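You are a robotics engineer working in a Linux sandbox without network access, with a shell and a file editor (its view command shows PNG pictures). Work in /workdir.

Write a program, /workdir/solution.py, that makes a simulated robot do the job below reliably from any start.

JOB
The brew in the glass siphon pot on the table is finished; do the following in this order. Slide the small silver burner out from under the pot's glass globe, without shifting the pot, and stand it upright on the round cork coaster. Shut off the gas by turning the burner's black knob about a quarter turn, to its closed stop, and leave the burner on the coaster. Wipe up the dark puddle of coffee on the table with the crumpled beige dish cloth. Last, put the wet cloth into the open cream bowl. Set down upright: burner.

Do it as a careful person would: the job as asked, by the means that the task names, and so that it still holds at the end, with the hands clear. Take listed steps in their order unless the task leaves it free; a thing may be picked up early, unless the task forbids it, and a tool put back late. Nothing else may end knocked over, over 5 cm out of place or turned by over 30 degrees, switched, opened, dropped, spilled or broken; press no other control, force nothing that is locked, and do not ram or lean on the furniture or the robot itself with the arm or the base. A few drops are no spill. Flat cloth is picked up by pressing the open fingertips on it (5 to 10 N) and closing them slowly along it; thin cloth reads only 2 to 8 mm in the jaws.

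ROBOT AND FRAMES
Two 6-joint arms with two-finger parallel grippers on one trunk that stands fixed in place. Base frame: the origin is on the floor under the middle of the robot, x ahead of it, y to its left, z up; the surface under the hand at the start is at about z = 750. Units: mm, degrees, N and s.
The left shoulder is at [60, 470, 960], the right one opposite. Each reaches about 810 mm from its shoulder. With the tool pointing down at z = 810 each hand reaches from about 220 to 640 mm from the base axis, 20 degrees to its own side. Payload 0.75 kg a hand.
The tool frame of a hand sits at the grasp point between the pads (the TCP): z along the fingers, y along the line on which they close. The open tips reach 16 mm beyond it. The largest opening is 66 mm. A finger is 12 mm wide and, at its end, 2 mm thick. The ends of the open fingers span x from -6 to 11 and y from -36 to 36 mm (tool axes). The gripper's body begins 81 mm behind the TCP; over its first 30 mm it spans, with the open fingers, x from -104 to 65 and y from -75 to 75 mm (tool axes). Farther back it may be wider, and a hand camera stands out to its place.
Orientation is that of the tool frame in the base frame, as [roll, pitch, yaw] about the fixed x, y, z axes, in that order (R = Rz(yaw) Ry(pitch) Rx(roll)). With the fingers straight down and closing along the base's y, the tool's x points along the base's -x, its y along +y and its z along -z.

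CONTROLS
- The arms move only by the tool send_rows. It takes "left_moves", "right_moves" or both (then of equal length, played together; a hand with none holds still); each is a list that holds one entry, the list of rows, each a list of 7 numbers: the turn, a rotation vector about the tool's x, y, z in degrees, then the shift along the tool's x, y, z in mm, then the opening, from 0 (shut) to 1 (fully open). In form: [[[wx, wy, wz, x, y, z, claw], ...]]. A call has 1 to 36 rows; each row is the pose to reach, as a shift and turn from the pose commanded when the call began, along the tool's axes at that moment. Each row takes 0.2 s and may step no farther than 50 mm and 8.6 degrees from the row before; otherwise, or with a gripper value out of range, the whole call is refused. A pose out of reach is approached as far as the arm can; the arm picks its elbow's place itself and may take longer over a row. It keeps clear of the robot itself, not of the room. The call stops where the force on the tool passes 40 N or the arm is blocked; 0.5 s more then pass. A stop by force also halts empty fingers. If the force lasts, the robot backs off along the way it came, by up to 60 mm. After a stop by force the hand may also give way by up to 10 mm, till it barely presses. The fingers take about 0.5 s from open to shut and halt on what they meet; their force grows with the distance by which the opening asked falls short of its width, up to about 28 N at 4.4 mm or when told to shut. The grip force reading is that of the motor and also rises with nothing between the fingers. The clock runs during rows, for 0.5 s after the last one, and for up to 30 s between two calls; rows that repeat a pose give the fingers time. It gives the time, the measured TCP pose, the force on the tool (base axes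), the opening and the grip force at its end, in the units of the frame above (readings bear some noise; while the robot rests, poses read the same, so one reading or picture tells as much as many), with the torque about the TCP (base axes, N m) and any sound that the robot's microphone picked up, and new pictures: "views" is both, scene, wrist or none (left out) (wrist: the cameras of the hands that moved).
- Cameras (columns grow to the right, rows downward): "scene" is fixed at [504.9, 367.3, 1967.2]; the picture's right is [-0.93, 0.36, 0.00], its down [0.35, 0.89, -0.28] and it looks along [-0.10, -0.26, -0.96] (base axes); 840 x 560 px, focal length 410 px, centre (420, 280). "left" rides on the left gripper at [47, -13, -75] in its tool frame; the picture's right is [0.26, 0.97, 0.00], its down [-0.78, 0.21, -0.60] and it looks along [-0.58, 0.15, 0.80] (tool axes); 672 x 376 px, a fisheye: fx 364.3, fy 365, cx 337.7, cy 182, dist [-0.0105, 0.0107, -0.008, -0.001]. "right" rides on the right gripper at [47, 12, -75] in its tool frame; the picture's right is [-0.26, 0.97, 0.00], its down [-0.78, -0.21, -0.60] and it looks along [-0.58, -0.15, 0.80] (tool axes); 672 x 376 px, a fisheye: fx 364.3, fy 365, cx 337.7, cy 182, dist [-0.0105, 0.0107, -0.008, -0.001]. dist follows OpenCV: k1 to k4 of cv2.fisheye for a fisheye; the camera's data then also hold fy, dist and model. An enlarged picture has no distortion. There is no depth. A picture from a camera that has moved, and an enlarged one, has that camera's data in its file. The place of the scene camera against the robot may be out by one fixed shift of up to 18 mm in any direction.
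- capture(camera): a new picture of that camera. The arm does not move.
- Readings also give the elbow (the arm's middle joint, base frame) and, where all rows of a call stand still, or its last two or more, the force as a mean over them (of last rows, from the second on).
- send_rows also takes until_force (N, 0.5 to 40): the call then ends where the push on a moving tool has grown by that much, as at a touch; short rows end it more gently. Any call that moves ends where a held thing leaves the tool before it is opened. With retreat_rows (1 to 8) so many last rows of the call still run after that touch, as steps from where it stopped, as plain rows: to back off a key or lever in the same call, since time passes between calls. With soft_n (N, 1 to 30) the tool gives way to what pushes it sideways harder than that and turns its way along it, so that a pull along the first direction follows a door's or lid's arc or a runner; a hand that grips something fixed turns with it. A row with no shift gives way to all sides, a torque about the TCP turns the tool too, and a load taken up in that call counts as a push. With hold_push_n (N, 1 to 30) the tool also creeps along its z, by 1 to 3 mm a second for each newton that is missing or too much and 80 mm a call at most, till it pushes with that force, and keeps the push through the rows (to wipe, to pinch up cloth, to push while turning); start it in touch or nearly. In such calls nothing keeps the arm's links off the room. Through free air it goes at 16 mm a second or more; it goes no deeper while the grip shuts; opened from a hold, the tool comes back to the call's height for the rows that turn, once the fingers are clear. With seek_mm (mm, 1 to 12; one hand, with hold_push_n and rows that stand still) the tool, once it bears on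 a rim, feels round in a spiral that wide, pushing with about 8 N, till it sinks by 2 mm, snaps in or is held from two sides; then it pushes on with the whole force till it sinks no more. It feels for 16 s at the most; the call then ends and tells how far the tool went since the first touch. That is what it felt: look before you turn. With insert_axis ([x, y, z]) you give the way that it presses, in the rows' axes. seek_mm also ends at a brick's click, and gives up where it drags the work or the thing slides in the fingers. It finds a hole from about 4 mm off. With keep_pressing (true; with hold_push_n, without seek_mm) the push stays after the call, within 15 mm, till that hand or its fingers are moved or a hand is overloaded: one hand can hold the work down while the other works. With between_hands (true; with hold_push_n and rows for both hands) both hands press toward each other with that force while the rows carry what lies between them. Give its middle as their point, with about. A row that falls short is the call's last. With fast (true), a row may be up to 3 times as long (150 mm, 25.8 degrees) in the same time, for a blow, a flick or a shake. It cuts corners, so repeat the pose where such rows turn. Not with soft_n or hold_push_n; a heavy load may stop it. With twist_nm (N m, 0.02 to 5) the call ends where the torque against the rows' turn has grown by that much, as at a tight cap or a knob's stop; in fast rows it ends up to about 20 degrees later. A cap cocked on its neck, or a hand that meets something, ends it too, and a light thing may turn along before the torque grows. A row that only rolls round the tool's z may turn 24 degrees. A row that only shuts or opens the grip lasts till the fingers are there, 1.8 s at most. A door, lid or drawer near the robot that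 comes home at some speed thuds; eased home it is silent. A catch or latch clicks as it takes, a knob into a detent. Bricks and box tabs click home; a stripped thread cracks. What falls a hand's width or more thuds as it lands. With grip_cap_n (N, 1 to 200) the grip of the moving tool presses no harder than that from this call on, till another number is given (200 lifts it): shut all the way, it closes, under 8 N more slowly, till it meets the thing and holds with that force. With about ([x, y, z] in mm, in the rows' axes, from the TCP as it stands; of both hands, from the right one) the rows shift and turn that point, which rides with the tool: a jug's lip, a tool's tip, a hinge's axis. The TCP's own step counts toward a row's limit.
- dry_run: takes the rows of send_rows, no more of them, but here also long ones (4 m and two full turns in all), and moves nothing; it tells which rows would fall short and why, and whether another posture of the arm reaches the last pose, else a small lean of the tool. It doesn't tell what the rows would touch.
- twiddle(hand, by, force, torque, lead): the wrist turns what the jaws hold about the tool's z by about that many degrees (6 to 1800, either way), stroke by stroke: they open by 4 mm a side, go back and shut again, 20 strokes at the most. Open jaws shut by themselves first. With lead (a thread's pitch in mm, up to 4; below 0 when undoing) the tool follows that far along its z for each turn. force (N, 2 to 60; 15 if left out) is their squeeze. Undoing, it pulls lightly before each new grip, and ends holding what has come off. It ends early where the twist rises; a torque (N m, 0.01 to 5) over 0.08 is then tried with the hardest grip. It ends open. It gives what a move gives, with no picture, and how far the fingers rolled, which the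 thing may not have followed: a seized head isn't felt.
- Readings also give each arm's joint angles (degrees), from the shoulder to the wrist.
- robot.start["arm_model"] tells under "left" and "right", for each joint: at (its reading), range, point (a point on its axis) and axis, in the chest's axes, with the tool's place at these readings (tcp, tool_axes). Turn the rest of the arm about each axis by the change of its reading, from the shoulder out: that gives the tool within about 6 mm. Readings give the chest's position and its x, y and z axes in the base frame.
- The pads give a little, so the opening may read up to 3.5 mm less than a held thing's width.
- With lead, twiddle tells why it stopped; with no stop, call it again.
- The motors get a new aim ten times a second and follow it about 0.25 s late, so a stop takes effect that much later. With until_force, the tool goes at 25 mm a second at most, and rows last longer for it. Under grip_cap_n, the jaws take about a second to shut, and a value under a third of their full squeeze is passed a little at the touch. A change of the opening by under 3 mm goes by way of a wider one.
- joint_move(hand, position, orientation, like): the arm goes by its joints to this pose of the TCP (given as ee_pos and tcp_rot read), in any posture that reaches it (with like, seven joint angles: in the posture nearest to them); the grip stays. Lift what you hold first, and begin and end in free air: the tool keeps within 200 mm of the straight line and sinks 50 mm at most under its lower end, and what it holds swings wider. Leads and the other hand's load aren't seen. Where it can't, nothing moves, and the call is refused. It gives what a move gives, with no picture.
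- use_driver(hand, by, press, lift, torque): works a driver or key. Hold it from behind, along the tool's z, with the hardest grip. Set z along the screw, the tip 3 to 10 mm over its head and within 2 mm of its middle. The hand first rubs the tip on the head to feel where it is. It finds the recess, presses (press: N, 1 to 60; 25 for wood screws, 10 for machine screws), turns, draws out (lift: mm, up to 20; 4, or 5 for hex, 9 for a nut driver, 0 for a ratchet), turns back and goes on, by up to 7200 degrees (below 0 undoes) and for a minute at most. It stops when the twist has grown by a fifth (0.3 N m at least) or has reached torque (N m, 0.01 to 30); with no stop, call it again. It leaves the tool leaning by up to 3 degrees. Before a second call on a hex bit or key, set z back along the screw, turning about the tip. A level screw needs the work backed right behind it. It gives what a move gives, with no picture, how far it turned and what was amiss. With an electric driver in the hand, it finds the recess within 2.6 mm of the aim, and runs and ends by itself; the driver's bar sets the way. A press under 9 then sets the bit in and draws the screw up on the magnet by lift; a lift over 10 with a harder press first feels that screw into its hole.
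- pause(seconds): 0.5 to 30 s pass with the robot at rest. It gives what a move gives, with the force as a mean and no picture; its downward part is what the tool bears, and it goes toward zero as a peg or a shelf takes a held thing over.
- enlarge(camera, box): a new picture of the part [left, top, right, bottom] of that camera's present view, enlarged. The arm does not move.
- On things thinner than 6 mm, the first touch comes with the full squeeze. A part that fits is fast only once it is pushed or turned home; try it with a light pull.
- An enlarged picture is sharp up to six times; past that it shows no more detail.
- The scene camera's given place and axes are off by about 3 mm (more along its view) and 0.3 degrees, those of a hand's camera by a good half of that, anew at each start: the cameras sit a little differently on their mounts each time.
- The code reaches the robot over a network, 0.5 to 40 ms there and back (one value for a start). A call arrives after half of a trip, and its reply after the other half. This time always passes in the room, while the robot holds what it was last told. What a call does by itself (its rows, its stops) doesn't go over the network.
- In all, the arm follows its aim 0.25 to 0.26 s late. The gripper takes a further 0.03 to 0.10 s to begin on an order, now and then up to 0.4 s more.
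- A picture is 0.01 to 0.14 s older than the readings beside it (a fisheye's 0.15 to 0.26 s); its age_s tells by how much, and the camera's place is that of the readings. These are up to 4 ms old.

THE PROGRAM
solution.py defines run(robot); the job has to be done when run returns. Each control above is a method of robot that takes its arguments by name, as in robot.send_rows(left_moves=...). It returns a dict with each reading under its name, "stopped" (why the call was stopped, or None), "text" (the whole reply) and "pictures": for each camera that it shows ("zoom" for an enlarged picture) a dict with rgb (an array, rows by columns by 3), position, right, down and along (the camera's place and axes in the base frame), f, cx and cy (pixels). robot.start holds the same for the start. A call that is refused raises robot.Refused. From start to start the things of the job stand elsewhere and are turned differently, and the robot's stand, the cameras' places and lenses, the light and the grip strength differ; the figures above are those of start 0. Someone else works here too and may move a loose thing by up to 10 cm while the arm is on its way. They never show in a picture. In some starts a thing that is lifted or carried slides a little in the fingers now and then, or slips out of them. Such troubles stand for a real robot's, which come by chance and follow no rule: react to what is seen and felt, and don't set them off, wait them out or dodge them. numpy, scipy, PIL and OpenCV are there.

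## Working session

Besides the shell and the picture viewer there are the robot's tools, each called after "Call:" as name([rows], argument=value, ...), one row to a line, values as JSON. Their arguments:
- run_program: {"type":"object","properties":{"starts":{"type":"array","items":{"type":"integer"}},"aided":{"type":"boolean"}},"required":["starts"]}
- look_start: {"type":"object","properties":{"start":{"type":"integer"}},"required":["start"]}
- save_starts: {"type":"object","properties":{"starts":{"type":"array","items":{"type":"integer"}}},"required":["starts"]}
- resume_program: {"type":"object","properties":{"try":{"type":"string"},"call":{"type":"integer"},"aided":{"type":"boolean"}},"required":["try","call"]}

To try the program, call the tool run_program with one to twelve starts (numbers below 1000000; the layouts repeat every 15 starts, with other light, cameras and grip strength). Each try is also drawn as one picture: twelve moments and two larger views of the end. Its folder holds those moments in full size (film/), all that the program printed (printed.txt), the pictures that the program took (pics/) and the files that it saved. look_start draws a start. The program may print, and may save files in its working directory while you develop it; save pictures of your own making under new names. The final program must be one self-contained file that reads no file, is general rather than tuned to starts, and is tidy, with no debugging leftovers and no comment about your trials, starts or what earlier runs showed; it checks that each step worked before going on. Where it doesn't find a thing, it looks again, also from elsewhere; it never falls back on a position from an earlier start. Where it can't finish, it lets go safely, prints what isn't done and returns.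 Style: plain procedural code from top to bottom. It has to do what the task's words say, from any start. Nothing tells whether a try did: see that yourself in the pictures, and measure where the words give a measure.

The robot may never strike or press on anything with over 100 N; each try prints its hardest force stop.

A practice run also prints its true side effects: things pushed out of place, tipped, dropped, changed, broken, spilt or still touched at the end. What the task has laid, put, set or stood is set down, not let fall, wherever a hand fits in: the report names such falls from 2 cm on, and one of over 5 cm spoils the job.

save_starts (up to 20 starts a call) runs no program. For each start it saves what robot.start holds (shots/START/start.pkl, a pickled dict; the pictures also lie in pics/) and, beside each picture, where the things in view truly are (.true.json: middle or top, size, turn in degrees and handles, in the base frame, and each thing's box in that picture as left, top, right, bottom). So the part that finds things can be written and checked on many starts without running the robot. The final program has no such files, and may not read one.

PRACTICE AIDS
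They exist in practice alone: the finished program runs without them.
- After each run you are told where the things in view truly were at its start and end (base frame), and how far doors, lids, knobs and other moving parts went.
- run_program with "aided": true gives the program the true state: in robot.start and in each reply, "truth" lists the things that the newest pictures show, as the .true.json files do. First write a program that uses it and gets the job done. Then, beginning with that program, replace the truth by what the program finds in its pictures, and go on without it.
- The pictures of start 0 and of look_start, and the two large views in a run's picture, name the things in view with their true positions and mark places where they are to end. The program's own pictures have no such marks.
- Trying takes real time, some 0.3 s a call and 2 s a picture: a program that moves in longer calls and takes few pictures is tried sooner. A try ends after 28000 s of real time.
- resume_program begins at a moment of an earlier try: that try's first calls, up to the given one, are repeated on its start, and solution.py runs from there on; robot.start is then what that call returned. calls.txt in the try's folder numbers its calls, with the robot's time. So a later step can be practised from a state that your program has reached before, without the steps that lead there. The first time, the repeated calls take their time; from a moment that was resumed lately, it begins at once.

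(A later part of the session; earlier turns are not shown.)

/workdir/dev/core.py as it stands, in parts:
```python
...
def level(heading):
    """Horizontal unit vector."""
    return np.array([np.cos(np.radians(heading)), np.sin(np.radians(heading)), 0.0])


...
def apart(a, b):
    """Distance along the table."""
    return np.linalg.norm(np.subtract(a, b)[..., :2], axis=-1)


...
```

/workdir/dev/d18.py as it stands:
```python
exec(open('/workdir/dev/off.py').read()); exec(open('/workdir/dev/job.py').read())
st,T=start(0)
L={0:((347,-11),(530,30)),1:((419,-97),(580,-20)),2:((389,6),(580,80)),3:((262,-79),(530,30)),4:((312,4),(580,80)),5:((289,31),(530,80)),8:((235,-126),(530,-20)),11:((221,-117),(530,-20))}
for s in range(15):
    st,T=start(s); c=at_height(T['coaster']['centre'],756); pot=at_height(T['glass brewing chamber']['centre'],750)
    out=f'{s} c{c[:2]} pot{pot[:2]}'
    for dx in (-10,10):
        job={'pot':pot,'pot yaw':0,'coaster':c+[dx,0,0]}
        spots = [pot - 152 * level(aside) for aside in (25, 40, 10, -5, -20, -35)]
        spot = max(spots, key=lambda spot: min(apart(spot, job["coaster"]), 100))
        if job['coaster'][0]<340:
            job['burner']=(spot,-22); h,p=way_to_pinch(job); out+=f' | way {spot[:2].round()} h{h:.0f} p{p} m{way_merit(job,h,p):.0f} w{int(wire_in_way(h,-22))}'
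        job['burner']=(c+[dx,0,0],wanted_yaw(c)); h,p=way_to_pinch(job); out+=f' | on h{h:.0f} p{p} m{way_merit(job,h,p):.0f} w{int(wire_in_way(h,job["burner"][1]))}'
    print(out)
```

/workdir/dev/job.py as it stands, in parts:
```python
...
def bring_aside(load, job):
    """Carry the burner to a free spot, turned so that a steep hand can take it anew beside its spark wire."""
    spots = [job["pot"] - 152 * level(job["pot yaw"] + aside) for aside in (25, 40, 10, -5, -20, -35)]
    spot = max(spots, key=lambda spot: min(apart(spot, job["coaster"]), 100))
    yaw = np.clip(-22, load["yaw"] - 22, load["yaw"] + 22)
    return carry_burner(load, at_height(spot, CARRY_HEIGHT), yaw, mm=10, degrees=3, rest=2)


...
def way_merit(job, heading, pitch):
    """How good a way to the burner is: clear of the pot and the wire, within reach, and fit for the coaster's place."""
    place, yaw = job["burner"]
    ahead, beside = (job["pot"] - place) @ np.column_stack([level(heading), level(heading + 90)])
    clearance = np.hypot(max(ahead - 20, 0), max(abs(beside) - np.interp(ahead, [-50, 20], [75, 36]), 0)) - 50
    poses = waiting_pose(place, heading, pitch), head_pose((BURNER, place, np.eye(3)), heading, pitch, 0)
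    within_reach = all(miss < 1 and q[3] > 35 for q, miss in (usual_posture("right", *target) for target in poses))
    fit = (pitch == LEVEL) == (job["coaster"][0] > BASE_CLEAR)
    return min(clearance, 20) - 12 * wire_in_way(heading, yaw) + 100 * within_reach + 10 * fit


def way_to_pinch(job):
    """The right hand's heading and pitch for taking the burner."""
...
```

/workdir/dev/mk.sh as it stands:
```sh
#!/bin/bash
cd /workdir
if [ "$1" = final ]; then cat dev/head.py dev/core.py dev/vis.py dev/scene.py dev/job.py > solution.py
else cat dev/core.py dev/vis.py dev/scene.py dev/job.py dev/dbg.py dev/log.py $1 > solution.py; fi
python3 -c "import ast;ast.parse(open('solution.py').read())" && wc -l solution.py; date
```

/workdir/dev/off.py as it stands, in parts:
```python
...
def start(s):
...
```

```bash
cd /workdir; cat dev/vis.py
```

```text
# ---------------------------------------------------------------- cameras

def camera_axes(picture):
    return Rotation.from_matrix(np.array([picture["right"], picture["down"], picture["along"]], float)).as_matrix()


def project(picture, points):
    d = (np.asarray(points, float) - picture["position"]) @ camera_axes(picture).T
    centre = np.array([picture["cx"], picture["cy"]])
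    if picture.get("model") != "fisheye":
        return centre + picture["f"] * d[..., :2] / np.maximum(d[..., 2:], 1e-3)
    r = np.linalg.norm(d[..., :2], axis=-1, keepdims=True) + 1e-9
    angle = np.arctan2(r, d[..., 2:])
    bent = angle * (1 + sum(k * angle ** (2 * i + 2) for i, k in enumerate(picture["dist"])))
    return centre + d[..., :2] / r * bent * [picture["f"], picture["fy"]]


def softened(picture, sigma):
    """Colours with the exposure evened out and the shadows lifted, for finding edges."""
    rgb = picture["rgb"].astype(np.float32)
    rgb *= 160.0 / max(np.percentile(rgb.max(axis=2), 90), 20.0)
    return cv2.GaussianBlur(np.sqrt(rgb + 10), (0, 0), sigma)


def sample(image, uv):
    uv = np.asarray(uv, np.float32) - 0.5
    flat = uv.reshape(len(uv), -1, 2)
    values = cv2.remap(image, flat[..., 0], flat[..., 1], cv2.INTER_LINEAR, borderMode=cv2.BORDER_REPLICATE)
    return values.reshape(uv.shape[:-1] + image.shape[2:])


def nearest_edges(image, uv, normals, reach, signs=0):
    """The strongest edge along each normal, and its strength; a sign tells whether it has to get brighter or darker."""
    steps = np.arange(-reach - 1, reach + 1.1)
    across = uv[:, None] + normals[:, None] * steps[:, None]
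    sideways = normals[:, None, ::-1] * [1, -1]
    values = np.mean([sample(image, across + k * sideways) for k in (-4, -2, 0, 2, 4)], axis=0)
    rise, steps = values[:, 2:] - values[:, :-2], steps[1:-1]
    slope = np.linalg.norm(rise, axis=-1) * (rise.sum(axis=-1) * np.reshape(signs, (-1, 1)) >= 0)
    best = np.argmax(np.sqrt(slope) * np.exp(-0.5 * (steps / reach) ** 2), axis=1).clip(1, len(steps) - 2)
    a, b, c = (slope[np.arange(len(best)), best + k] for k in (-1, 0, 1))
    offset = steps[best] + np.clip(0.5 * (a - c) / np.minimum(a - 2 * b + c, -1e-6), -1, 1)
    return uv + normals * offset[:, None], b


def edge_maps(picture, sigma, hidden=None):
    """For twelve directions, how clearly each pixel lies on an edge with that normal; one pixel of border."""
    image = softened(picture, sigma)
    gx, gy = (cv2.Sobel(image, -1, *order) * sigma / 8 for order in ((1, 0), (0, 1)))
    xx, xy, yy = (gx * gx).sum(axis=2), (gx * gy).sum(axis=2), (gy * gy).sum(axis=2)
    maps = []
    for a in np.arange(12) * np.pi / 12:
        across = np.maximum(xx * np.cos(a) ** 2 + xy * np.sin(2 * a) + yy * np.sin(a) ** 2, 0)
        clear = np.sqrt(across) - 2 * np.sqrt(np.maximum(xx + yy - across, 0))
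        maps.append(np.sqrt(np.clip(clear - 0.03, 0, 0.6)))
    maps = np.array(maps, np.float32)
    if hidden is not None:
        maps[:, hidden > 0] = maps.mean()
    return np.pad(maps, ((0, 0), (1, 1), (1, 1)), constant_values=maps.mean())


def edge_score(maps, uv, normals):
    """Mean edge evidence at outline points uv[..., n, 2]."""
    which = np.round(np.arctan2(normals[..., 1], normals[..., 0]) / np.pi * 12).astype(int) % 12
    at = (uv + 1).astype(int)
    return maps[which, at[..., 1].clip(0, maps.shape[1] - 1), at[..., 0].clip(0, maps.shape[2] - 1)].mean(axis=-1)


def in_view(picture, uv, margin=4):
    height, width = picture["rgb"].shape[:2]
    return (uv > margin).all(axis=-1) & (uv < [width - margin, height - margin]).all(axis=-1)


def present_view(camera):
    """The camera's data as it stands now, without a new picture."""
    view = dict(state["lens"][camera])
    if camera != "scene":
        (p0, R0), (p, R) = state["first pose"][camera], pose(camera)
        view["position"] = p + R @ (R0.T @ (view["position"] - p0) + state["mount"][camera])
        view["right"], view["down"], view["along"] = camera_axes(view) @ R0 @ R.T
    return view


def close_up(camera, points):
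    """An enlarged picture that covers these points, as far as the camera sees them."""
    view = present_view(camera)
    height, width = view["rgb"].shape[:2]
    uv = project(view, points)
    size = np.clip(np.ptp(uv, axis=0), 90, [width, height])
    corner = np.clip((uv.min(axis=0) + uv.max(axis=0) - size) / 2, 0, [width, height] - size)
    picture = call("enlarge", camera=camera, box=[int(v) for v in np.r_[corner, corner + size]])["pictures"]["zoom"]
    if camera != "scene":
        picture["position"] = view["position"]
    return picture


def ball(centre, radius):
    corners = np.stack(np.meshgrid(*[[-1, 0, 1]] * 3), axis=-1).reshape(-1, 3)
    return centre + radius * corners / np.maximum(np.linalg.norm(corners, axis=1), 1)[:, None]


# A finger's corners in the tool frame, y counted outward from its pad.
FINGER = np.array([(-1.5, 0, 16.2), (8.25, 0, 16.2), (8.25, 2.2, 16.2), (-1.5, 2.2, 16.2), (-16, 4, -25), (13.3, 14.2, -10),
                   (-27, 7, -52), (-24, 26, -45), (19, 5, -35), (19, 24, -35), (29, 7, -48), (29, 27, -46)])


def fingers(hand):
    """The corners of both fingers in the base frame."""
    p, R = pose(hand)
    half = opening(hand) / 2
    return [((FINGER + [0, half, 0]) * [1, side, 1]) @ R.T + p for side in (1, -1)]


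def finger_mask(picture, hand):
    mask = np.zeros(picture["rgb"].shape[:2], np.uint8)
    for corners in fingers(hand):
        points = np.concatenate([corners[:4].mean(axis=0) * (1 - s) + corners * s for s in (0.5, 0.75, 1.0)])
        points = points[(points - picture["position"]) @ camera_axes(picture)[2] > 12]
        cv2.fillConvexPoly(mask, cv2.convexHull(project(picture, points).astype(np.int32)), 1)
    return cv2.dilate(mask, np.ones((13, 13), np.uint8))


def calibrate_camera(hand):
    """Find where the hand's camera sits on its mount, from the edges of the open fingers."""
    ends = np.array([[corners[a] + (corners[b] - corners[a]) * (s + d) for d in (0, 0.01)] for corners in fingers(hand)
                     for a, b, shares in ((0, 4, np.linspace(0.03, 0.9, 30)), (0, 1, np.linspace(0.15, 0.85, 14)),
                                          (2, 5, np.linspace(0.05, 0.9, 22))) for s in shares])
    picture = close_up(hand, np.concatenate([ball(end, 5) for end in ends[::4, 0]]))
    along = np.diff(project(picture, ends), axis=1)[:, 0]
    normals = along[:, ::-1] * [1, -1] / np.linalg.norm(along, axis=1)[:, None]
    grid = np.stack(np.meshgrid(*[np.arange(-6, 6.1, 0.6)] * 3), axis=-1).reshape(-1, 3)
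    shift = grid[edge_score(edge_maps(picture, 2.0), project(picture, ends[:, 0] - grid[:, None]), normals).argmax()]
    image = softened(picture, 1.0)
    for reach in (6, 4, 3):
        seen, strength = nearest_edges(image, project(picture, ends[:, 0] - shift), normals, reach)
        fit = least_squares(lambda x: ((project(picture, ends[:, 0] - x) - seen) * normals).sum(axis=1)
                            * np.minimum(strength, 1), shift, loss="cauchy", f_scale=reach / 4)
        shift = fit.x
    if np.mean((np.abs(fit.fun) < 1.5) & (strength > 0.4)) < 0.6:
        return False
    state["mount"][hand] = state["mount"][hand] + pose(hand)[1].T @ shift
    return True


# ---------------------------------------------------------------- the burner and the pot in a hand's camera

# Round parts as (origin, axis, [(height, radius), ...]), from the middle of the burner's foot; the knob points along y.
BURNER = {
    "sole": ((0, 0, 0), 2, [(0.4, 40.9), (2.9, 40.9)]),
    "ring": ((0, 0, 0), 2, [(2.9, 41.5), (5.5, 41.5)]),
    "body": ((0, 0, 0), 2, [(5.5, 40.7), (16, 39.9), (27, 36.8), (36.8, 31.4)]),
    "cap": ((0, 0, 0), 2, [(36.8, 31.4), (44, 27.8), (49.5, 22.4), (51.5, 17.6)]),
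    "stem": ((0, 0, 0), 2, [(51, 5.0), (73, 5.0)]),
    "head": ((0, 0, 0), 2, [(71.1, 7.2), (73.7, 12.5), (77.7, 12.9), (80.3, 10.8)]),
    "knob": ((0, 0, 39), 1, [(30.6, 8.0), (40.7, 8.2), (42.5, 7.9)]),
    "igniter": ((0, -33.1, 0), 2, [(40.4, 6.0), (48.9, 6.1), (50, 5.0)]),
    "socket": ((0, -33.1, 0), 2, [(20, 7.7), (40.4, 7.7)]),
}
POT = {
    "globe": ((0, 0, 0), 2, [(137.6 + 47.7 * np.sin(a), 47.7 * np.cos(a)) for a in np.radians(np.linspace(-88, 20, 19))]),
}
# The heights of a part between which its outline is a real edge.
REAL_EDGE = {"sole": (0, 1), "ring": (0, 4), "body": (8, 34), "globe": (0, 150), "socket": (24, 39)}
# The two edges of the black sole look alike, and like those of a chrome stripe, but for their sign.
BRIGHTER_OUTSIDE = {"sole": 1, "ring": -1}


def part_vertices(part):
    origin, axis, profile = part
    angles = np.arange(48) * np.pi / 24
    h, r = np.repeat(np.array(profile, float), 48, axis=0).T
    a, b = r * np.tile(np.cos(angles), len(profile)), r * np.tile(np.sin(angles), len(profile))
    return np.column_stack([a, b, h] if axis == 2 else [a, h, b]) + origin


def within_part(part, points, margin):
    origin, axis, profile = part
    d = points - origin
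    h = d[..., axis]
    radius = np.interp(h, *np.array(profile, float).T, left=-1, right=-1)
    return (radius > 0) & ((d ** 2).sum(axis=-1) - h ** 2 < (radius + margin) ** 2)


def outline(picture, bodies, spacing, hidden=None):
    """Points on the visible outlines of bodies [(parts, place, axes), ...]: in their body, its index, normals, part."""
    found = []
    for index, (parts, p, R) in enumerate(bodies):
        for name, part in parts.items():
            vertices = part_vertices(part)
            uv = project(picture, vertices @ R.T + p)
            hull = ConvexHull(uv).vertices
            hull = np.r_[hull, hull[0]]
            run = np.r_[0, np.cumsum(np.linalg.norm(np.diff(uv[hull], axis=0), axis=1))]
            marks = np.arange(0, min(run[-1], 4000), spacing)
            i = np.searchsorted(run, marks, "right") - 1
            share = ((marks - run[i]) / (run[i + 1] - run[i]))[:, None]
            points = vertices[hull[i]] * (1 - share) + vertices[hull[i + 1]] * share
            along = uv[hull[i + 1]] - uv[hull[i]]
            normals = along[:, ::-1] * [1, -1] / np.linalg.norm(along, axis=1)[:, None]
            world = points @ R.T + p
            sight = picture["position"] - world
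            sight /= np.linalg.norm(sight, axis=1)[:, None]
            rays = world[:, None] + sight[:, None] * np.r_[0:10:1.0, 10:130:3.0][:, None]
            low, high = REAL_EDGE.get(name, (-1e3, 1e3))
            keep = in_view(picture, project(picture, world)) & (points[:, 2] > low) & (points[:, 2] < high)
            for other_parts, other_p, other_R in bodies:
                for other, shape in other_parts.items():
                    if other != name:
                        margin = -0.4 if (name, other) == ("cap", "body") else 0.3
                        keep &= ~within_part(shape, (rays - other_p) @ other_R, margin).any(axis=1)
            if hidden is not None:
                keep &= sample(hidden, project(picture, world)[:, None])[:, 0] == 0
            found += [(x, index, n, name) for x, n in zip(points[keep], normals[keep])]
    if len(found) < 30:
        return None
    return [np.array(column) for column in zip(*found)]


def placed(bodies, points, index):
    return np.einsum("nij,nj->ni", np.array([b[2] for b in bodies])[index], points) + np.array([b[1] for b in bodies])[index]


def nudged(bodies, x):
    """All bodies turned by x[:3] and shifted by x[3:6]; the pot also slides on the table by x[6:8]."""
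    pivot, Q = bodies[0][1] + bodies[0][2] @ [0, 0, 55], turn(x[:3])
    result = []
    for k, (parts, p, R) in enumerate(bodies):
        if k and len(x) > 6:
            p = p + R @ [x[6], x[7], 0]
        result.append((parts, pivot + Q @ (p - pivot) + x[3:6], Q @ R))
    return result


def line_of_sight(picture, bodies):
    """Direction from the camera to the burner, and pixels per mm there."""
    sight = bodies[0][1] + bodies[0][2] @ [0, 0, 55] - picture["position"]
    return sight / np.linalg.norm(sight), picture["f"] / (sight @ camera_axes(picture)[2])


def steel_shares(picture, burner, shifts):
    """How much of the near side of the burner's cap shows dull steel, with the picture shifted by each of these pixels."""
    if "steel" not in picture:
        r, g, b = np.moveaxis(softened(picture, 1.5) ** 2 - 10, -1, 0)
        picture["steel"] = np.float32((r > 22) & (r < 135) & (g > 0.64 * r) & (g < 0.98 * r) & (b > 0.36 * r) & (b < 0.88 * r))
    _, p, R = burner
    toward = heading_of((picture["position"] - p) @ R)
    points = [r * level(toward + a) + h * UP for a in range(-64, 65, 16) for h, r in ((44, 27.8), (47, 25), (49.5, 22.4))]
    return sample(picture["steel"], project(picture, points @ R.T + p) + shifts[:, None]).mean(axis=1)


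def rough_match(picture, maps, bodies, reach, step, rolls, depths, yaws):
    """Try shifts of up to reach mm with each roll, depth and yaw: [(score, bodies), ...], the best first."""
    sight, scale = line_of_sight(picture, bodies)
    grid = np.arange(-reach, reach + 0.01, step)
    shifts = np.stack(np.meshgrid(grid, grid), axis=-1).reshape(-1, 2)
    shifts = shifts[steel_shares(picture, bodies[0], shifts * scale) > 0.25]
    axes = camera_axes(picture)[:2]
    results = []
    for yaw in yaws if len(shifts) else []:
        turned = nudged(bodies, np.r_[bodies[0][2][:, 2] * yaw, 0, 0, 0])
        edge = outline(picture, turned, 3.0 * scale)
        if edge is None:
            continue
        points, index, normals, _ = (column[~np.isin(edge[3], list(BRIGHTER_OUTSIDE))] for column in edge)
        for roll in rolls:
            for depth in depths:
                trial = nudged(turned, np.r_[sight * roll, sight * depth])
                pixels = line_of_sight(picture, trial)[1]
                score = edge_score(maps, project(picture, placed(trial, points, index)) + shifts[:, None] * pixels, normals)
                results.append((score.max(), nudged(trial, np.r_[0, 0, 0, shifts[score.argmax()] @ axes])))
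    return sorted(results, key=lambda r: -r[0])


def fine_match(picture, image, bodies, upright, hidden):
    """The bodies with their outline pulled onto the edges."""
    scale = line_of_sight(picture, bodies)[1]
    for step, reach in enumerate((2.0, 1.5, 1.2, 1.0, 0.8)):
        edge = outline(picture, bodies, 1.2 * scale, hidden)
        if edge is None:
            break
        points, index, normals, names = edge
        seen, strength = nearest_edges(image, project(picture, placed(bodies, points, index)), normals,
                                       max(2, round(reach * scale)), [BRIGHTER_OUTSIDE.get(name, 0) for name in names])
        weight = np.minimum(strength / 0.8, 1) * np.where(index == 0, 1.0, 0.6)

        def misses(x):
            moved = nudged(bodies, x)
            off = ((project(picture, placed(moved, points, index)) - seen) * normals).sum(axis=1) / scale
            off = np.sign(off) * reach / 4 * np.sqrt(np.log1p((off * 4 / reach) ** 2))
            return np.r_[off * weight, 0.1 * np.degrees(moved[0][2][:, 2] - upright), 0.02 * x[:6], 0.3 * x[6:]]

        size = 8 if len(bodies) > 1 and step >= 2 else 6
        bodies = nudged(bodies, least_squares(misses, np.zeros(size), max_nfev=12).x)
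    return bodies


def match_quality(picture, image, maps, bodies, hidden):
    """The share of the burner's outline that lies on a like edge; less where its cap has not the colour of steel."""
    scale = line_of_sight(picture, bodies)[1]
    edge = outline(picture, bodies, 1.2 * scale, hidden)
    if edge is None:
        return 0.0
    points, index, normals, names = edge
    uv = project(picture, placed(bodies, points, index))
    signs = np.array([BRIGHTER_OUTSIDE.get(name, 0) for name in names])
    seen, strength = nearest_edges(image, uv, normals, max(4, round(2.5 * scale)), signs)
    on_edge = (np.linalg.norm(seen - uv, axis=1) < max(1.0, 0.45 * scale)) & (strength > 0.25)
    on_edge &= edge_score(maps, uv[:, None], normals[:, None]) > 0.1
    telling = np.isin(names, ["cap", "knob", "head", "stem", "igniter"]) | (on_edge & (signs != 0))
    return on_edge[telling].sum() / max(telling.sum(), 170) * min(steel_shares(picture, bodies[0], np.zeros((1, 2)))[0] / 0.6, 1)


def match(picture, bodies, reach, hidden, yaws):
    """Find the bodies within about reach mm of where they are expected. Gives them and the quality of the match."""
    upright, scale = bodies[0][2][:, 2], line_of_sight(picture, bodies)[1]
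    maps = edge_maps(picture, max(1.5, 0.7 * scale), hidden)
    depths = np.arange(-min(reach // 10, 3), min(reach // 10, 3) + 1) * 9.0
    tiles = [0] if reach < 25 else [-reach * 2 / 3, 0, reach * 2 / 3]
    first = []
    for shift in [(u, v) @ camera_axes(picture)[:2] for u in tiles for v in tiles]:
        first += rough_match(picture, maps, nudged(bodies, np.r_[0, 0, 0, shift]), reach / len(tiles), 1.5,
                             (-6, -3, 0, 3, 6), depths, yaws)[:6 if len(tiles) == 1 else 3]
    second = [rough_match(picture, maps, b, 2.1, 0.7, (-1.5, 0, 1.5), (-4, 0, 4), (-4, 0, 4))[:1]
              for _, b in sorted(first, key=lambda r: -r[0])[:7]]
    image, sharp = softened(picture, 1.0), edge_maps(picture, max(1.0, 0.25 * scale), hidden)
    fits = [fine_match(picture, image, b, upright, hidden) for _, b in sorted(sum(second, []), key=lambda r: -r[0])[:4]]
    return max([(b, match_quality(picture, image, sharp, b, hidden)) for b in fits], key=lambda f: f[1], default=(bodies, 0.0))
```

```bash
cd /workdir; cat dev/scene.py; cat dev/log.py dev/dbg.py dev/off.py dev/sum.py dev/ends.py
```

```text
# ---------------------------------------------------------------- the table from above

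WORK_MIDDLE, WORK_HALF = np.array([470.0, 230.0, TABLE]), np.array([330.0, 640.0])
COASTER_RADIUS, COASTER_TOP = 50.0, TABLE + 6
BOWL_RADIUS, BOWL_RIM = 75.0, TABLE + 68
CHAMBER_RADIUS, CHAMBER_RIM = 44.0, TABLE + 355
BOWL_SHAPE = [(68, 79), (43, 69), (15, 51)]
POT_SHAPE = [(10, 85)] + [(height, 62) for height in range(40, 370, 30)]
COASTER_SHAPE = [(10, 58), (50, 45), (85, 25)]


def grid_round(middle, half, mm):
    xs, ys = (np.arange(-h, h + 0.01, mm) for h in np.broadcast_to(half, 2))
    return np.stack(np.meshgrid(xs, ys, [0.0], indexing="ij"), axis=-1)[:, :, 0] + middle


def circle(radius, count=48):
    return radius * np.array([level(a) for a in np.arange(count) * 360 / count])


def disc(pixels):
    return cv2.getStructuringElement(cv2.MORPH_ELLIPSE, (int(pixels) | 1,) * 2)


def colours_at(picture, places):
    return sample(cv2.GaussianBlur(picture["rgb"].astype(np.float32), (0, 0), 0.8), project(picture, places))


def table_colour(picture):
    places = grid_round(WORK_MIDDLE, WORK_HALF, 6.0)
    rgb = colours_at(picture, places)[in_view(picture, project(picture, places))]
    wood = rgb[(rgb[:, 2] < 0.45 * rgb[:, 0]) & (rgb[:, 0] > 50)]
    return np.median(wood if len(wood) > 20 else rgb, axis=0) if len(rgb) else np.ones(3)


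def capture(camera):
    picture = call("capture", camera=camera)["pictures"][camera]
    picture["table"] = state["table", camera] = table_colour(picture)
    return picture


def scene_zoom(middle, radius):
    return dict(close_up("scene", ball(middle, radius)), table=state["table", "scene"])


def tints(picture, places):
    """Brightness and paleness (both 1 for the bare table) and blueness (1 for grey) at these places."""
    table = picture["table"]
    r, g, b = np.moveaxis(np.maximum(colours_at(picture, places), 1), -1, 0)
    return r / table[0], g / r * table[0] / table[1], b / g


def edges_of(picture, place, mm):
    """The picture's edge maps, blurred by about mm at that place."""
    if ("edges", mm) not in picture:
        picture["edges", mm] = edge_maps(picture, max(0.8, mm * picture["f"] / np.linalg.norm(place - picture["position"])))
    return picture["edges", mm]


def curve_scores(picture, points, tangents, places, mm):
    """How well a curve in space lies on edges, when it is put at each of the places."""
    middle = places.reshape(-1, 3).mean(axis=0)
    along = project(picture, middle + points + tangents) - project(picture, middle + points)
    return edge_score(edges_of(picture, middle, mm), project(picture, places[..., None, :] + points), along[:, ::-1] * [1, -1])


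def ring_scores(picture, radius, places, mm):
    return curve_scores(picture, circle(radius), np.cross(UP, circle(1.0)), places, mm)


def best_of(places, scores):
    return places.reshape(-1, 3)[scores.argmax()], float(scores.max())


def share_within(mask, mm, inner, outer):
    """The share of a mask in the ring round each of its cells."""
    distance = np.linalg.norm(grid_round(np.zeros(3), outer // mm * mm, mm), axis=-1)
    ring = ((distance >= inner) & (distance <= outer)).astype(np.float32)
    return cv2.filter2D(mask.astype(np.float32), -1, ring / ring.sum(), borderType=cv2.BORDER_REPLICATE)


def coaster_in(picture, middle, half, mm, inner=0.0):
    """The coaster's middle and a score; with `inner`, only the cork outside of that radius has to show."""
    places = grid_round(at_height(middle, COASTER_TOP), np.add(half, 50), mm)
    bright, pale, blue = tints(picture, places)
    cork = (bright > 0.45) & (bright < 1.3) & (pale > 1.07) & (pale < 1.3) & (blue > 0.5) & (blue < 0.78)
    colour = share_within(cork, mm, inner, COASTER_RADIUS - 1) - share_within(cork, mm, COASTER_RADIUS + 4, COASTER_RADIUS + 14)
    likely = colour > 0.6 * colour.max()
    if not likely.any():
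        return middle, 0.0
    return best_of(places[likely], colour[likely] * ring_scores(picture, COASTER_RADIUS, places[likely], 0.5 * mm + 0.5))


def bowl_in(picture, middle, half, mm):
    places = grid_round(at_height(middle, BOWL_RIM), np.add(half, 80), mm)
    bright, pale, blue = tints(picture, places)
    cream = (bright > 0.8) & (pale > 1.38) & (blue > 0.7) & (blue < 0.9)
    colour = share_within(cream, mm, BOWL_RADIUS - 7, BOWL_RADIUS) - share_within(cream, mm, BOWL_RADIUS + 3, BOWL_RADIUS + 12)
    likely = colour > 0.5 * colour.max()
    if not likely.any():
        return middle, 0.0
    return best_of(places[likely], np.sqrt(colour[likely]) * ring_scores(picture, BOWL_RADIUS, places[likely], 0.5 * mm + 0.5))


def chamber_in(picture):
    """The pot's axis, from the rim of its glass chamber with the dark grounds under it."""
    places = grid_round(WORK_MIDDLE, WORK_HALF, 3.0)
    dark = share_within(tints(picture, places + 235 * UP)[0] < 0.55, 3.0, 0, 24) > 0.6
    blue = tints(picture, places + (CHAMBER_RIM - TABLE) * UP)[2].clip(0, 1)
    rim = share_within(blue, 3.0, CHAMBER_RADIUS - 2.5, CHAMBER_RADIUS + 0.5) - share_within(blue, 3.0, CHAMBER_RADIUS + 5, CHAMBER_RADIUS + 9)
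    likely = dark & (rim > 0.03)
    if not likely.any():
        return WORK_MIDDLE, 0.0
    scores = ring_scores(picture, CHAMBER_RADIUS + 1, places[likely] + (CHAMBER_RIM - TABLE) * UP, 1.5)
    return best_of(places[likely], scores * np.sqrt(rim[likely]))


def blobs(mask):
    count, labels = cv2.connectedComponents(mask.astype(np.uint8))
    return sorted((labels == k for k in range(1, count)), key=lambda blob: -blob.sum())


def filled(mask):
    contours = cv2.findContours(mask.astype(np.uint8), cv2.RETR_EXTERNAL, cv2.CHAIN_APPROX_SIMPLE)[0]
    return cv2.drawContours(np.zeros(mask.shape, np.uint8), contours, -1, 1, -1) > 0


def opened(mask, pixels):
    return cv2.morphologyEx(mask.astype(np.uint8), cv2.MORPH_OPEN, disc(pixels)) > 0


def grown(mask, pixels):
    return cv2.dilate(mask.astype(np.uint8), disc(pixels)) > 0


def beige(picture, places):
    bright, pale, blue = tints(picture, places)
    return (bright > 0.3) & (pale > 1.24 + 0.5 * np.maximum(bright - 1.05, 0)) & (pale < 1.43) & (blue > 0.6) & (blue < 0.86)


def round_cover(picture, places, axis, shape):
    """Which of the places a round thing hides from the camera; its shape is a list of (height, radius)."""
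    covered = np.zeros(places.shape[:-1], bool)
    sight = picture["position"] - places
    for height, radius in shape:
        covered |= apart(places + sight * (TABLE + height - places[..., 2:]) / sight[..., 2:], axis) < radius
    return covered


def arm_cover(picture, places):
    """Which of the places the arms may hide from the scene camera."""
    mask = np.zeros(picture["rgb"].shape[:2], np.uint8)
    for hand in SHOULDER:
        p, R, points, _ = forward(hand, reading(hand, "joint angles"))
        body = p - 105 * R[:, 2]
        for a, b, radius in ((points[1] - 130 * UP, points[1], 75), (points[1], points[2], 70), (points[2], points[4], 42),
                             (points[4], body, 45), (body, p, 45), (body - 55 * R[:, 1], body + 55 * R[:, 1], 32),
                             (body - 80 * R[:, 0], body + 40 * R[:, 0], 35)):
            for point in np.linspace(a, b, 12):
                pixels = radius * picture["f"] / ((point - picture["position"]) @ camera_axes(picture)[2])
                cv2.circle(mask, [int(v) for v in project(picture, point)], int(pixels), 1, -1)
    uv = project(picture, places)
    return sample(mask, uv.reshape(len(uv), -1, 2)).reshape(uv.shape[:-1]) > 0


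def cloth_in(picture, things):
    """Places on a 3 mm grid that the cloth covers beside the round things [(axis, shape), ...], or None."""
    places = grid_round(WORK_MIDDLE + 10 * UP, WORK_HALF, 3.0)
    free = in_view(picture, project(picture, places)) & ~arm_cover(picture, places)
    for axis, shape in things:
        free &= ~round_cover(picture, places, axis, shape)
    mask = cv2.morphologyEx(opened(beige(picture, places) & free, 3).astype(np.uint8), cv2.MORPH_CLOSE, disc(5))
    pale = tints(picture, places)[1]
    for blob in blobs(opened(filled(mask), 7)):
        inside, outside = blob & ~grown(~blob, 5), grown(blob, 7) & ~grown(blob, 3) & free
        if blob.sum() * 9 > 2500 and apart(places[blob].mean(axis=0), SHOULDER["left"]) < 680 and outside.any():
            # The lamp's glare has the cloth's colour too, but no clear edge.
            if np.median(pale[blob & ~inside]) - np.percentile(pale[outside], 35) > 0.14:
                return places[blob]
    return None


def dark(picture, places):
    """Where the table's colour is blotted out, also under the lamp's glare."""
    bright = tints(picture, places)[0]
    rgb, table = colours_at(picture, places) ** 2.2, picture["table"] ** 2.2
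    return (bright < 0.55) | (rgb[..., 0] - rgb[..., 2] < 0.25 * (table[0] - table[2]))


def puddle_in(picture, others):
    """Places on a 3 mm grid that the puddle covers: a dark patch with bare table round it."""
    places = grid_round(WORK_MIDDLE, WORK_HALF, 3.0)
    bright, pale, blue = tints(picture, places)
    hidden = arm_cover(picture, places)
    found = []
    for blob in blobs(opened(filled(opened(dark(picture, places), 3)), 5)):
        middle = places[blob].mean(axis=0)
        if 800 < blob.sum() * 9 < 15000 and apart(others, middle).min() > 110 and apart(middle, SHOULDER["left"]) < 650:
            rim = grown(blob, 11) & ~grown(blob, 5)
            bare = np.mean((bright[rim] > 0.6) & (blue[rim] < 0.86))
            found.append((bare * np.mean((blue[blob] < 1.0) & (bright[blob] < 0.55) & ~hidden[blob]), places[blob]))
    score, patch = max(found, key=lambda f: f[0], default=(0, None))
    return patch if score > 0.3 else None


def stains_in(picture, puddle):
    """Places on a 1 mm grid round the puddle's site: those with standing coffee, and all that are stained."""
    middle = puddle.mean(axis=0)
    places = grid_round(middle, apart(puddle, middle).max() + 70, 1.0)
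    green = np.clip(colours_at(picture, places)[..., 1] * 120 / picture["table"][1], 0, 255).astype(np.uint8)
    green = cv2.morphologyEx(cv2.medianBlur(green, 3), cv2.MORPH_CLOSE, disc(5))
    share = cv2.GaussianBlur(green.astype(np.float32), (0, 0), 1.0) / cv2.morphologyEx(green, cv2.MORPH_CLOSE, disc(45)).clip(1)
    near = (apart(places, middle) < apart(puddle, middle).max() + 35) & ~arm_cover(picture, places)
    wet = opened(((share < 0.8) | (green < 55)) & near, 3)
    return places[wet], places[opened((share < 0.95) & near, 3) | wet]


def burner_marks(picture, places, R):
    """How well the red igniter and the black knob on the bright body show, for a burner at each of the places."""
    marks = np.r_[circle(2.5, 4) + [0, -33.3, 50], circle(4, 4) + [0, 36, 43], [(x, y, 28) for x in (-14, 14) for y in (33, 37)]]
    bright, pale, _ = tints(picture, places[..., None, :] + marks @ R.T)
    red = np.clip((0.85 - pale) / 0.25, 0, 1) * (bright > 0.3)
    black = np.clip((0.7 - bright) / 0.3, 0, 1)
    return 0.15 * red[..., :4].mean(axis=-1) + 0.15 * (black[..., 4:8].mean(axis=-1) - black[..., 8:].mean(axis=-1))


def burner_in(picture, place, yaw, half, swing=30):
    """The upright burner within half mm of that place and swing degrees of that yaw: its foot, its yaw and a score."""
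    for half, mm, blur, swing, step in ((half, 1.5 + half // 60, 1.3, swing, 6.0 + swing // 45), (3.0, 0.5, 0.7, 7.5, 1.5)):
        places, found = grid_round(place, half, mm), []
        for yaw in yaw + np.arange(-swing, swing + 0.1, step):
            R = turn(UP * yaw)
            edge = outline(picture, [(BURNER, place, R)], 2.5 * line_of_sight(picture, [(BURNER, place, R)])[1])
            if edge is None:
                return place, yaw, 0.0
            uv = project(picture, places[..., None, :] + edge[0] @ R.T)
            scores = edge_score(edges_of(picture, place, blur), uv, edge[2]) + burner_marks(picture, places, R)
            found.append((*best_of(places, scores), yaw))
        place, score, yaw = max(found, key=lambda f: f[1])
    return place, wrap(yaw), score


def foot_line(picture, axis, yaw):
    """What shows of the pot's U-shaped foot, from the axis, and its normals; at yaw 0 the foot opens along -x."""
    bend = [50 * level(a) + [25.5, 0, 0] for a in np.arange(-90, 91, 3)]
    points = [(x, -50, 0) for x in np.arange(-36, 24, 2.5)] + bend + [(x, 50, 0) for x in np.arange(21.5, -37, -2.5)]
    points = (np.array(points) + 4.2 * UP) @ turn(UP * yaw).T
    normals = np.cross(np.gradient(points, axis=0), UP) / 2.55
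    sight = picture["position"] - axis - points
    seen = np.ones(len(points), bool)
    for z, radius in ((35, 36), (120, 46), (140, 49), (160, 44), (240, 44), (275, 44), (310, 44), (345, 44)):
        seen &= np.linalg.norm((points + sight * z / sight[:, 2:])[:, :2], axis=1) > radius + 4
    return points[seen], normals[seen]


def foot_in(picture, axis):
    """The pot's axis at the table, its yaw and a score, from the grey sheen along its chrome foot."""
    yaws = np.arange(-180, 180, 4.0)
    for half, mm, blur in ((9, 1.5, 1.8), (3, 0.3, 1.0)):
        field = grid_round(axis + 4.2 * UP, 100, 0.5)
        grey = cv2.GaussianBlur(np.clip(tints(picture, field)[2], 0.5, 0.9).astype(np.float32), (0, 0), 2 * blur)
        places, found = grid_round(axis, half, mm).reshape(-1, 3), []
        for yaw in yaws:
            points, normals = foot_line(picture, axis, yaw)
            on, left, right = (sample(grey, (places[:, None] + points + k * normals - field[0, 0])[..., 1::-1] * 2 + 0.5)
                               for k in (0, -5, 5))
            found.append((*best_of(places, (on - (left + right) / 2 - 0.04).sum(axis=1) / np.sqrt(len(points) + 1)), yaw))
        axis, score, yaw = max(found, key=lambda f: f[1])
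        yaws = yaw + np.arange(-6, 6.1, 0.5)
    return axis, yaw, score


def patch_shift(hand, patch, shows, reach):
    """How far the hand's camera sees a patch (on a 3 mm grid) from where it is given, and how well it fits there."""
    picture = capture(hand)
    middle = patch.mean(axis=0)
    places = grid_round(middle, 300, 3.0)
    uv = project(picture, places)
    seen = in_view(picture, uv) & (sample(finger_mask(picture, hand), uv) == 0)
    votes = np.where(seen, np.where(shows(picture, places), 1, -1), 0)
    cells = np.round((patch - places[0, 0])[::2, :2] / 3).astype(int)
    shifts = grid_round(np.zeros(3), reach, 3.0).reshape(-1, 3)
    at = (cells + np.round(shifts[:, None, :2] / 3).astype(int)).clip(0, len(places) - 1)
    scores = votes[at[..., 0], at[..., 1]].sum(axis=1)
    return shifts[scores >= scores.max() - 2].mean(axis=0), scores.max() / max(np.abs(votes[tuple(at[scores.argmax()].T)]).sum(), 50)


def knob_angle(picture, burner):
    """The knob's turn from its closed stop, where the blade on its face stands upright, and a score."""
    _, p, R = burner
    places = p + (grid_round(np.zeros(3), 1.5, 0.25)[..., [0, 2, 1]] + [0, 47.5, 39]) @ R.T
    angles, scores = np.arange(-30, 150, 1.5), []
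    for angle in angles:
        Q = R @ turn([0, angle, 0])
        points = np.array([(x, 0, z) for x in (-1.0, 0.0, 1.0) for z in np.linspace(-6.5, 6.5, 20)]) @ Q.T
        scores.append(curve_scores(picture, points, Q[:, 2], places, 0.25).max())
    return angles[np.argmax(scores)], max(scores)

# ---- development wrappers
import functools,time as _time
_LOG=open('log.txt','w')
def _fmt(v,d=0):
    if isinstance(v,dict): return '{..}' if ('rgb' in v or len(v)>9 or d>0 or 'cap' in v) else '{'+' '.join(f'{k}:{_fmt(x,d+1)}' for k,x in v.items())+'}'
    if isinstance(v,np.ndarray):
        if v.shape==(3,3): return 'R'+str(turn_vector(v).round(1))
        return str(v.round(1)) if v.size<=7 else f'<{v.shape} mean {v.reshape(-1,v.shape[-1]).mean(0).round(0) if v.ndim==2 and v.shape[-1]==3 and len(v) else ""}>'
    if isinstance(v,(list,tuple)): return '('+' '.join(_fmt(x,d+1) for x in v[:4])+')'
    if isinstance(v,(float,np.floating)): return f'{v:.2f}'
    return 'f' if callable(v) else str(v)
def log(*a): print(f"{state['reading']['t']:6.1f}",*a,file=_LOG,flush=True)
def _wrap(name,args=True):
    f=globals()[name]
    @functools.wraps(f)
    def g(*a,**k):
        t0=_time.process_time(); r=f(*a,**k); dt=_time.process_time()-t0
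        log(name,_fmt(a) if args else '','->',_fmt(r),f'[{dt:.1f}s]' if dt>1.5 else ''); return r
    globals()[name]=g
for _n in 'calibrate_camera chamber_in foot_in coaster_in bowl_in cloth_in puddle_in stains_in burner_in patch_shift knob_angle cloth_share grasp_burner slide_out bring_aside room_needed bring_over_coaster way_to_pinch find_burner reach_for_knob close_knob stroke_rolls turn_knob measure_offset pinch_cloth wipe_over lower_into_bowl'.split(): _wrap(_n,False)
for _n in 'touch_down park_left'.split(): _wrap(_n)
_match=match; _N=[0]
def match(z,bodies,reach,hidden,yaws):
    b,q=_match(z,bodies,reach,hidden,yaws); _N[0]+=1
    dump(f'see{_N[0]}',dict(z={k:v for k,v in z.items() if k!='steel'},b=b,b0=bodies,hid=hidden,q=q,reach=reach,yaws=yaws))
    log('match',_N[0],'reach',reach,'q %.2f'%q,b[0][1].round(1),turn_vector(b[0][2]).round(1),'moved',(b[0][1]-bodies[0][1]).round(1)); return b,q
_steer=steer
def steer(hand,p,R,*a,**k):
    r=_steer(hand,p,R,*a,**k); log('  steer',hand[0],np.round(p),'err',(pose(hand)[0]-p).round(1),'F',np.round(reading(hand,'wrist_force')),'op',opening(hand),'j5 %.0f'%reading(hand,'joint angles')[5],'L',state['learnt'][hand][:,1:3].ravel().round(1),'' if r else 'STOP'); return r
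_call=call
def call(name,**a):
    r=_call(name,**a)
    if 'out of reach' in r.get('text',''): log('SHORT',[l for l in r['text'].splitlines() if 'out of reach' in l])
    if r.get('stopped'): log('STOPPED',name,r['stopped'])
    if 'sound' in r.get('text','').lower() or 'thud' in r.get('text','').lower(): log('SOUND',[l for l in r['text'].splitlines() if 'sound' in l.lower() or 'thud' in l.lower()])
    if name=='joint_move': log('  swing',a['hand'][0],np.round(a['position']),'q',reading(a['hand'],'joint angles')[JOINTS].round())
    if name in('enlarge','capture'): state['npic']=state.get('npic',0)+1; log('    pic',state['npic'],name,a['camera'])
    return r
_sg=set_grip
def set_grip(hand,g,*a,**k):
    r=_sg(hand,g,*a,**k); log('  grip',hand[0],'%.2f'%g,'op',opening(hand),reading(hand,'grip_force'),pose(hand)[0].round(1)); return r
import pickle
np.set_printoptions(precision=1, suppress=True, linewidth=200)
def show(hand,tag=''):
    r=state['reading']; p,R=pose(hand); pa,Ra=state['aim'][hand]
    print(tag,'t',r['t'],hand,p,'aim-p',pa-p,turn_vector(Ra@R.T),'F',r[hand+'_wrist_force'],'op',r[hand+'_opening'],r[hand+'_grip_force'],'q',reading(hand,'joint angles')[JOINTS],r['stopped'])
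def dump(name,obj):
    pickle.dump(obj,open(name+'.pkl','wb'))
def truth(name):
    for t in state['reading'].get('truth',[]):
        if t['name']==name: return t
def overlay(z,bodies,hidden=None,gain=None):
    im=z['rgb'].astype(np.float32); im=np.clip(im*200/np.percentile(im.max(2),90),0,255).astype(np.uint8)
    e=outline(z,bodies,6,hidden)
    if e is not None:
        for u in project(z,placed(bodies,e[0],e[1])): cv2.circle(im,(int(u[0]),int(u[1])),1,(0,255,0),-1)
    return np.ascontiguousarray(im[::-1,::-1])
def sheet(ims,cols,size,name='pics/a.png'):
    ims=[cv2.resize(i,size,interpolation=cv2.INTER_AREA) for i in ims]
    while len(ims)%cols: ims.append(ims[0]*0)
    cv2.imwrite(name,np.vstack([np.hstack(ims[i:i+cols]) for i in range(0,len(ims),cols)])[:,:,::-1])
def snap(name,X,r=70,cam='scene'):
    z=close_up(cam,ball(np.array(X,float),r)); im=z['rgb'] if cam=='scene' else z['rgb'][::-1,::-1]; cv2.imwrite(name+'.png',im[:,:,::-1]); dump(name,z)
def shot(name,cam):
    z=call('capture',camera=cam)['pictures'][cam]; im=z['rgb'] if cam=='scene' else z['rgb'][::-1,::-1]; cv2.imwrite(name+'.png',im[:,:,::-1]); dump(name,z)
import pickle,json,glob,sys
for f in ('core','vis','scene','dbg'):
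    try: exec(open(f'/workdir/dev/{f}.py').read())
    except FileNotFoundError: pass
def start(s):
    st=pickle.load(open(f'/workdir/shots/{s}/start.pkl','rb'))
    T={}
    for f in glob.glob(f'/workdir/shots/{s}/pics/*.true.json'):
        j=json.load(open(f)); j=j if isinstance(j,list) else j.get('things',j)
        for t in j: T[t['name']]=t
    class Rb: start=st
    begin(Rb)
    return st,T
def ld(p): return pickle.load(open(p,'rb'))
def ldpic(f):
    j=json.load(open(f[:-4]+'.json')); j['rgb']=cv2.imread(f)[:,:,::-1].copy()
    for k in ('position','right','down','along'): j[k]=np.array(j[k],float)
    return j
import sys,re,glob
for run in sorted(glob.glob('/workdir/runs/'+sys.argv[1]+'*')):
    print('==',run.split('/')[-1]); out=[]
    for l in open(run+'/log.txt'):
        t=l[:6].strip().split('.')[0]; r=l[7:].strip()
        v=r.split('->')[-1].strip()
        v=re.sub(r'\[\d+\.\ds\]','',v); v=re.sub(r'\.\d(?!\d)','',v); v=re.sub(r'\. ',' ',v); v=re.sub(r'\s+',' ',v).replace('[ ','[').replace(' ]',']').strip()
        for k,s in (('burner_in','B'),('coaster_in','C'),('way_to_pinch','way'),('knob_angle','K'),('stroke_rolls','rolls'),('patch_shift','ps'),('stains_in','st'),('pinch_cloth','pinch'),('wipe_over','wipe'),('lower_into_bowl','bowl'),('cloth_share','share'),('find_burner','FB'),('close_knob','ck')):
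            if r.startswith(k):
                if k=='stains_in': v='/'.join(re.findall(r'<\((\d+), 3\)',v)) or v[:30]
                if k in('coaster_in','burner_in') and len(sys.argv)<3: continue
                out.append(f'{t}:{s}{v}')
        if r.startswith('grasp_burner') and v.startswith('None'): out.append(t+':NOGRASP')
        if r.startswith(('SHORT','STOPPED','SOUND')): out.append(t+':'+r[:8]+r[-60:])
        if r.startswith('grip r 0.00') : out.append(t+':grip'+r.split()[4])
        m=re.search(r'^match \d+ reach (\d+) q (\S+)',r)
        if m and float(m.group(2))<0.48: out.append(f'{t}:q{m.group(2)}')
    print(' '.join(out))
exec(open('/workdir/dev/off.py').read())
ims=[]
for run in sorted(glob.glob('/workdir/runs/'+sys.argv[1]+'*')):
    fs=sorted(glob.glob(run+'/pics/*_scene.png')); a,b=ldpic(fs[0]),ldpic(fs[-1])
    s=int(run.split('start')[1])%15; st,T=start(s)
    pot=at_height(T['glass brewing chamber']['centre'],750); bowl=at_height(T['cream waste bowl']['centre'],810); site=pot+[-226,268,0]
    zs=[ldpic(f) for f in sorted(glob.glob(run+'/pics/*_zoom.png'))]
    zs=[z for z in zs if z['position'][2]>1500 and np.linalg.norm(project(z,site)-[420,280])<110]
    def top(p,c,r):
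        im=sample(p['rgb'],project(p,grid_round(c,r,r/100.)))[::-1,::-1].astype(np.float32)
        return np.ascontiguousarray(np.clip(im*1.25,0,255).astype(np.uint8))
    row=[top(zs[-1] if zs else b,site,110),top(b,bowl,130)]
    cv2.putText(row[0],run.split('start')[1],(4,18),0,0.6,(255,255,255),2); ims+=row
sheet(ims,6,(230,230),'/workdir/pics/a.png')
```

```bash
cd /workdir; python3 dev/d18.py
```

```text
0 c[347. -11.] pot[530.  30.] | way [387.  82.] h9 p8 m120 w0 | on h108 p45 m118 w1 | on h47 p8 m130 w0
1 c[419. -97.] pot[580. -20.] | on h37 p8 m130 w0 | on h35 p8 m130 w0
2 c[389.   6.] pot[530.  30.] | on h46 p8 m130 w0 | on h45 p8 m130 w0
3 c[262. -79.] pot[530.  30.] | way [392. -34.] h109 p45 m130 w0 | on h113 p45 m130 w0 | way [392. -34.] h103 p45 m130 w0 | on h104 p45 m130 w0
4 c[312.   4.] pot[530.  80.] | way [414. -18.] h108 p45 m130 w0 | on h131 p45 m130 w0 | way [379.  93.] h103 p45 m130 w0 | on h129 p45 m130 w0
5 c[289.  31.] pot[580.  80.] | way [442.  16.] h105 p45 m130 w0 | on h116 p45 m130 w0 | way [442.  16.] h108 p45 m130 w0 | on h120 p45 m130 w0
6 c[ 262. -116.] pot[580. -20.] | way [442. -84.] h101 p45 m130 w0 | on h111 p45 m130 w0 | way [442. -84.] h101 p45 m130 w0 | on h101 p45 m130 w0
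7 c[438. -20.] pot[580.  30.] | on h41 p8 m130 w0 | on h39 p8 m130 w0
8 c[ 235. -126.] pot[530. -20.] | way [392. -84.] h105 p45 m130 w0 | on h109 p45 m130 w0 | way [392. -84.] h105 p45 m130 w0 | on h107 p45 m130 w0
9 c[276. -69.] pot[530.  30.] | way [392. -34.] h107 p45 m130 w0 | on h112 p45 m130 w0 | way [392. -34.] h109 p45 m130 w0 | on h117 p45 m130 w0
10 c[421. -68.] pot[580.  30.] | on h39 p8 m130 w0 | on h37 p8 m130 w0
11 c[ 221. -117.] pot[530.  30.] | way [392. -34.] h109 p45 m130 w0 | on h112 p45 m130 w0 | way [392. -34.] h109 p45 m130 w0 | on h109 p45 m130 w0
12 c[ 236. -112.] pot[530.  30.] | way [392. -34.] h109 p45 m130 w0 | on h110 p45 m130 w0 | way [392. -34.] h109 p45 m130 w0 | on h107 p45 m130 w0
13 c[365.  -7.] pot[580.  30.] | on h47 p8 m130 w0 | on h46 p8 m130 w0
14 c[ 267. -107.] pot[580.  30.] | way [442. -34.] h105 p45 m130 w0 | on h111 p45 m130 w0 | way [442. -34.] h105 p45 m130 w0 | on h115 p45 m130 w0
```

```bash
cd /workdir; python3 - <<'E'
s=open('dev/job.py').read()
s=s.replace("for aside in (25, 40, 10, -5, -20, -35)]","for aside in (25, 40, 55, 10, -5, -20)]")
s=s.replace("100 * within_reach + 10 * fit","100 * within_reach + 15 * fit")
open('dev/job.py','w').write(s)
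E
cat > dev/d19.py <<'E'
exec(open('/workdir/dev/off.py').read()); exec(open('/workdir/dev/job.py').read())
import time
st,T=start(0)
for px in (530,580):
  for py in (-20,30,80):
    pot=np.array([px,py,750.]); seen={}
    for cx in range(200,341,20):
      for cy in range(-220,130,25):
        c=np.array([cx,cy,756.])
        spots = [pot - 152 * level(aside) for aside in (25, 40, 55, 10, -5, -20)]
        spot = max(spots, key=lambda spot: min(apart(spot, c), 100))
        k=tuple(spot[:2].round())
        if k not in seen or (cx in (200,340) and cy%100==5):
            job={'pot':pot,'pot yaw':0,'coaster':c,'burner':(spot,-22)}
            t=time.time(); h,p=way_to_pinch(job); t=time.time()-t
            seen.setdefault(k,set()).add((round(h),p,round(way_merit(job,h,p)),round(min(apart(spot,c),100))))
    print(px,py,seen,round(t,2))
E
python3 dev/d19.py
```

```text
530 -20 {(np.float64(392.0), np.float64(-84.0)): {(105, 45, 135, 100)}, (np.float64(414.0), np.float64(-118.0)): {(101, 45, 135, 100)}, (np.float64(443.0), np.float64(-145.0)): {(108, 45, 135, 100)}} 0.03
530 30 {(np.float64(392.0), np.float64(-34.0)): {(109, 45, 135, 100)}, (np.float64(414.0), np.float64(-68.0)): {(105, 45, 135, 100)}, (np.float64(443.0), np.float64(-95.0)): {(100, 45, 135, 100)}} 0.04
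530 80 {(np.float64(392.0), np.float64(16.0)): {(112, 45, 135, 100)}, (np.float64(414.0), np.float64(-18.0)): {(108, 45, 135, 100)}, (np.float64(443.0), np.float64(-45.0)): {(104, 45, 135, 100)}} 0.03
580 -20 {(np.float64(442.0), np.float64(-84.0)): {(101, 45, 135, 100)}} 0.03
580 30 {(np.float64(442.0), np.float64(-34.0)): {(105, 45, 135, 100)}} 0.04
580 80 {(np.float64(442.0), np.float64(16.0)): {(108, 45, 135, 100)}} 0.03
```

```bash
cd /workdir; dev/mk.sh
```

```text
1581 solution.py
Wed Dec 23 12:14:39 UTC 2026
```

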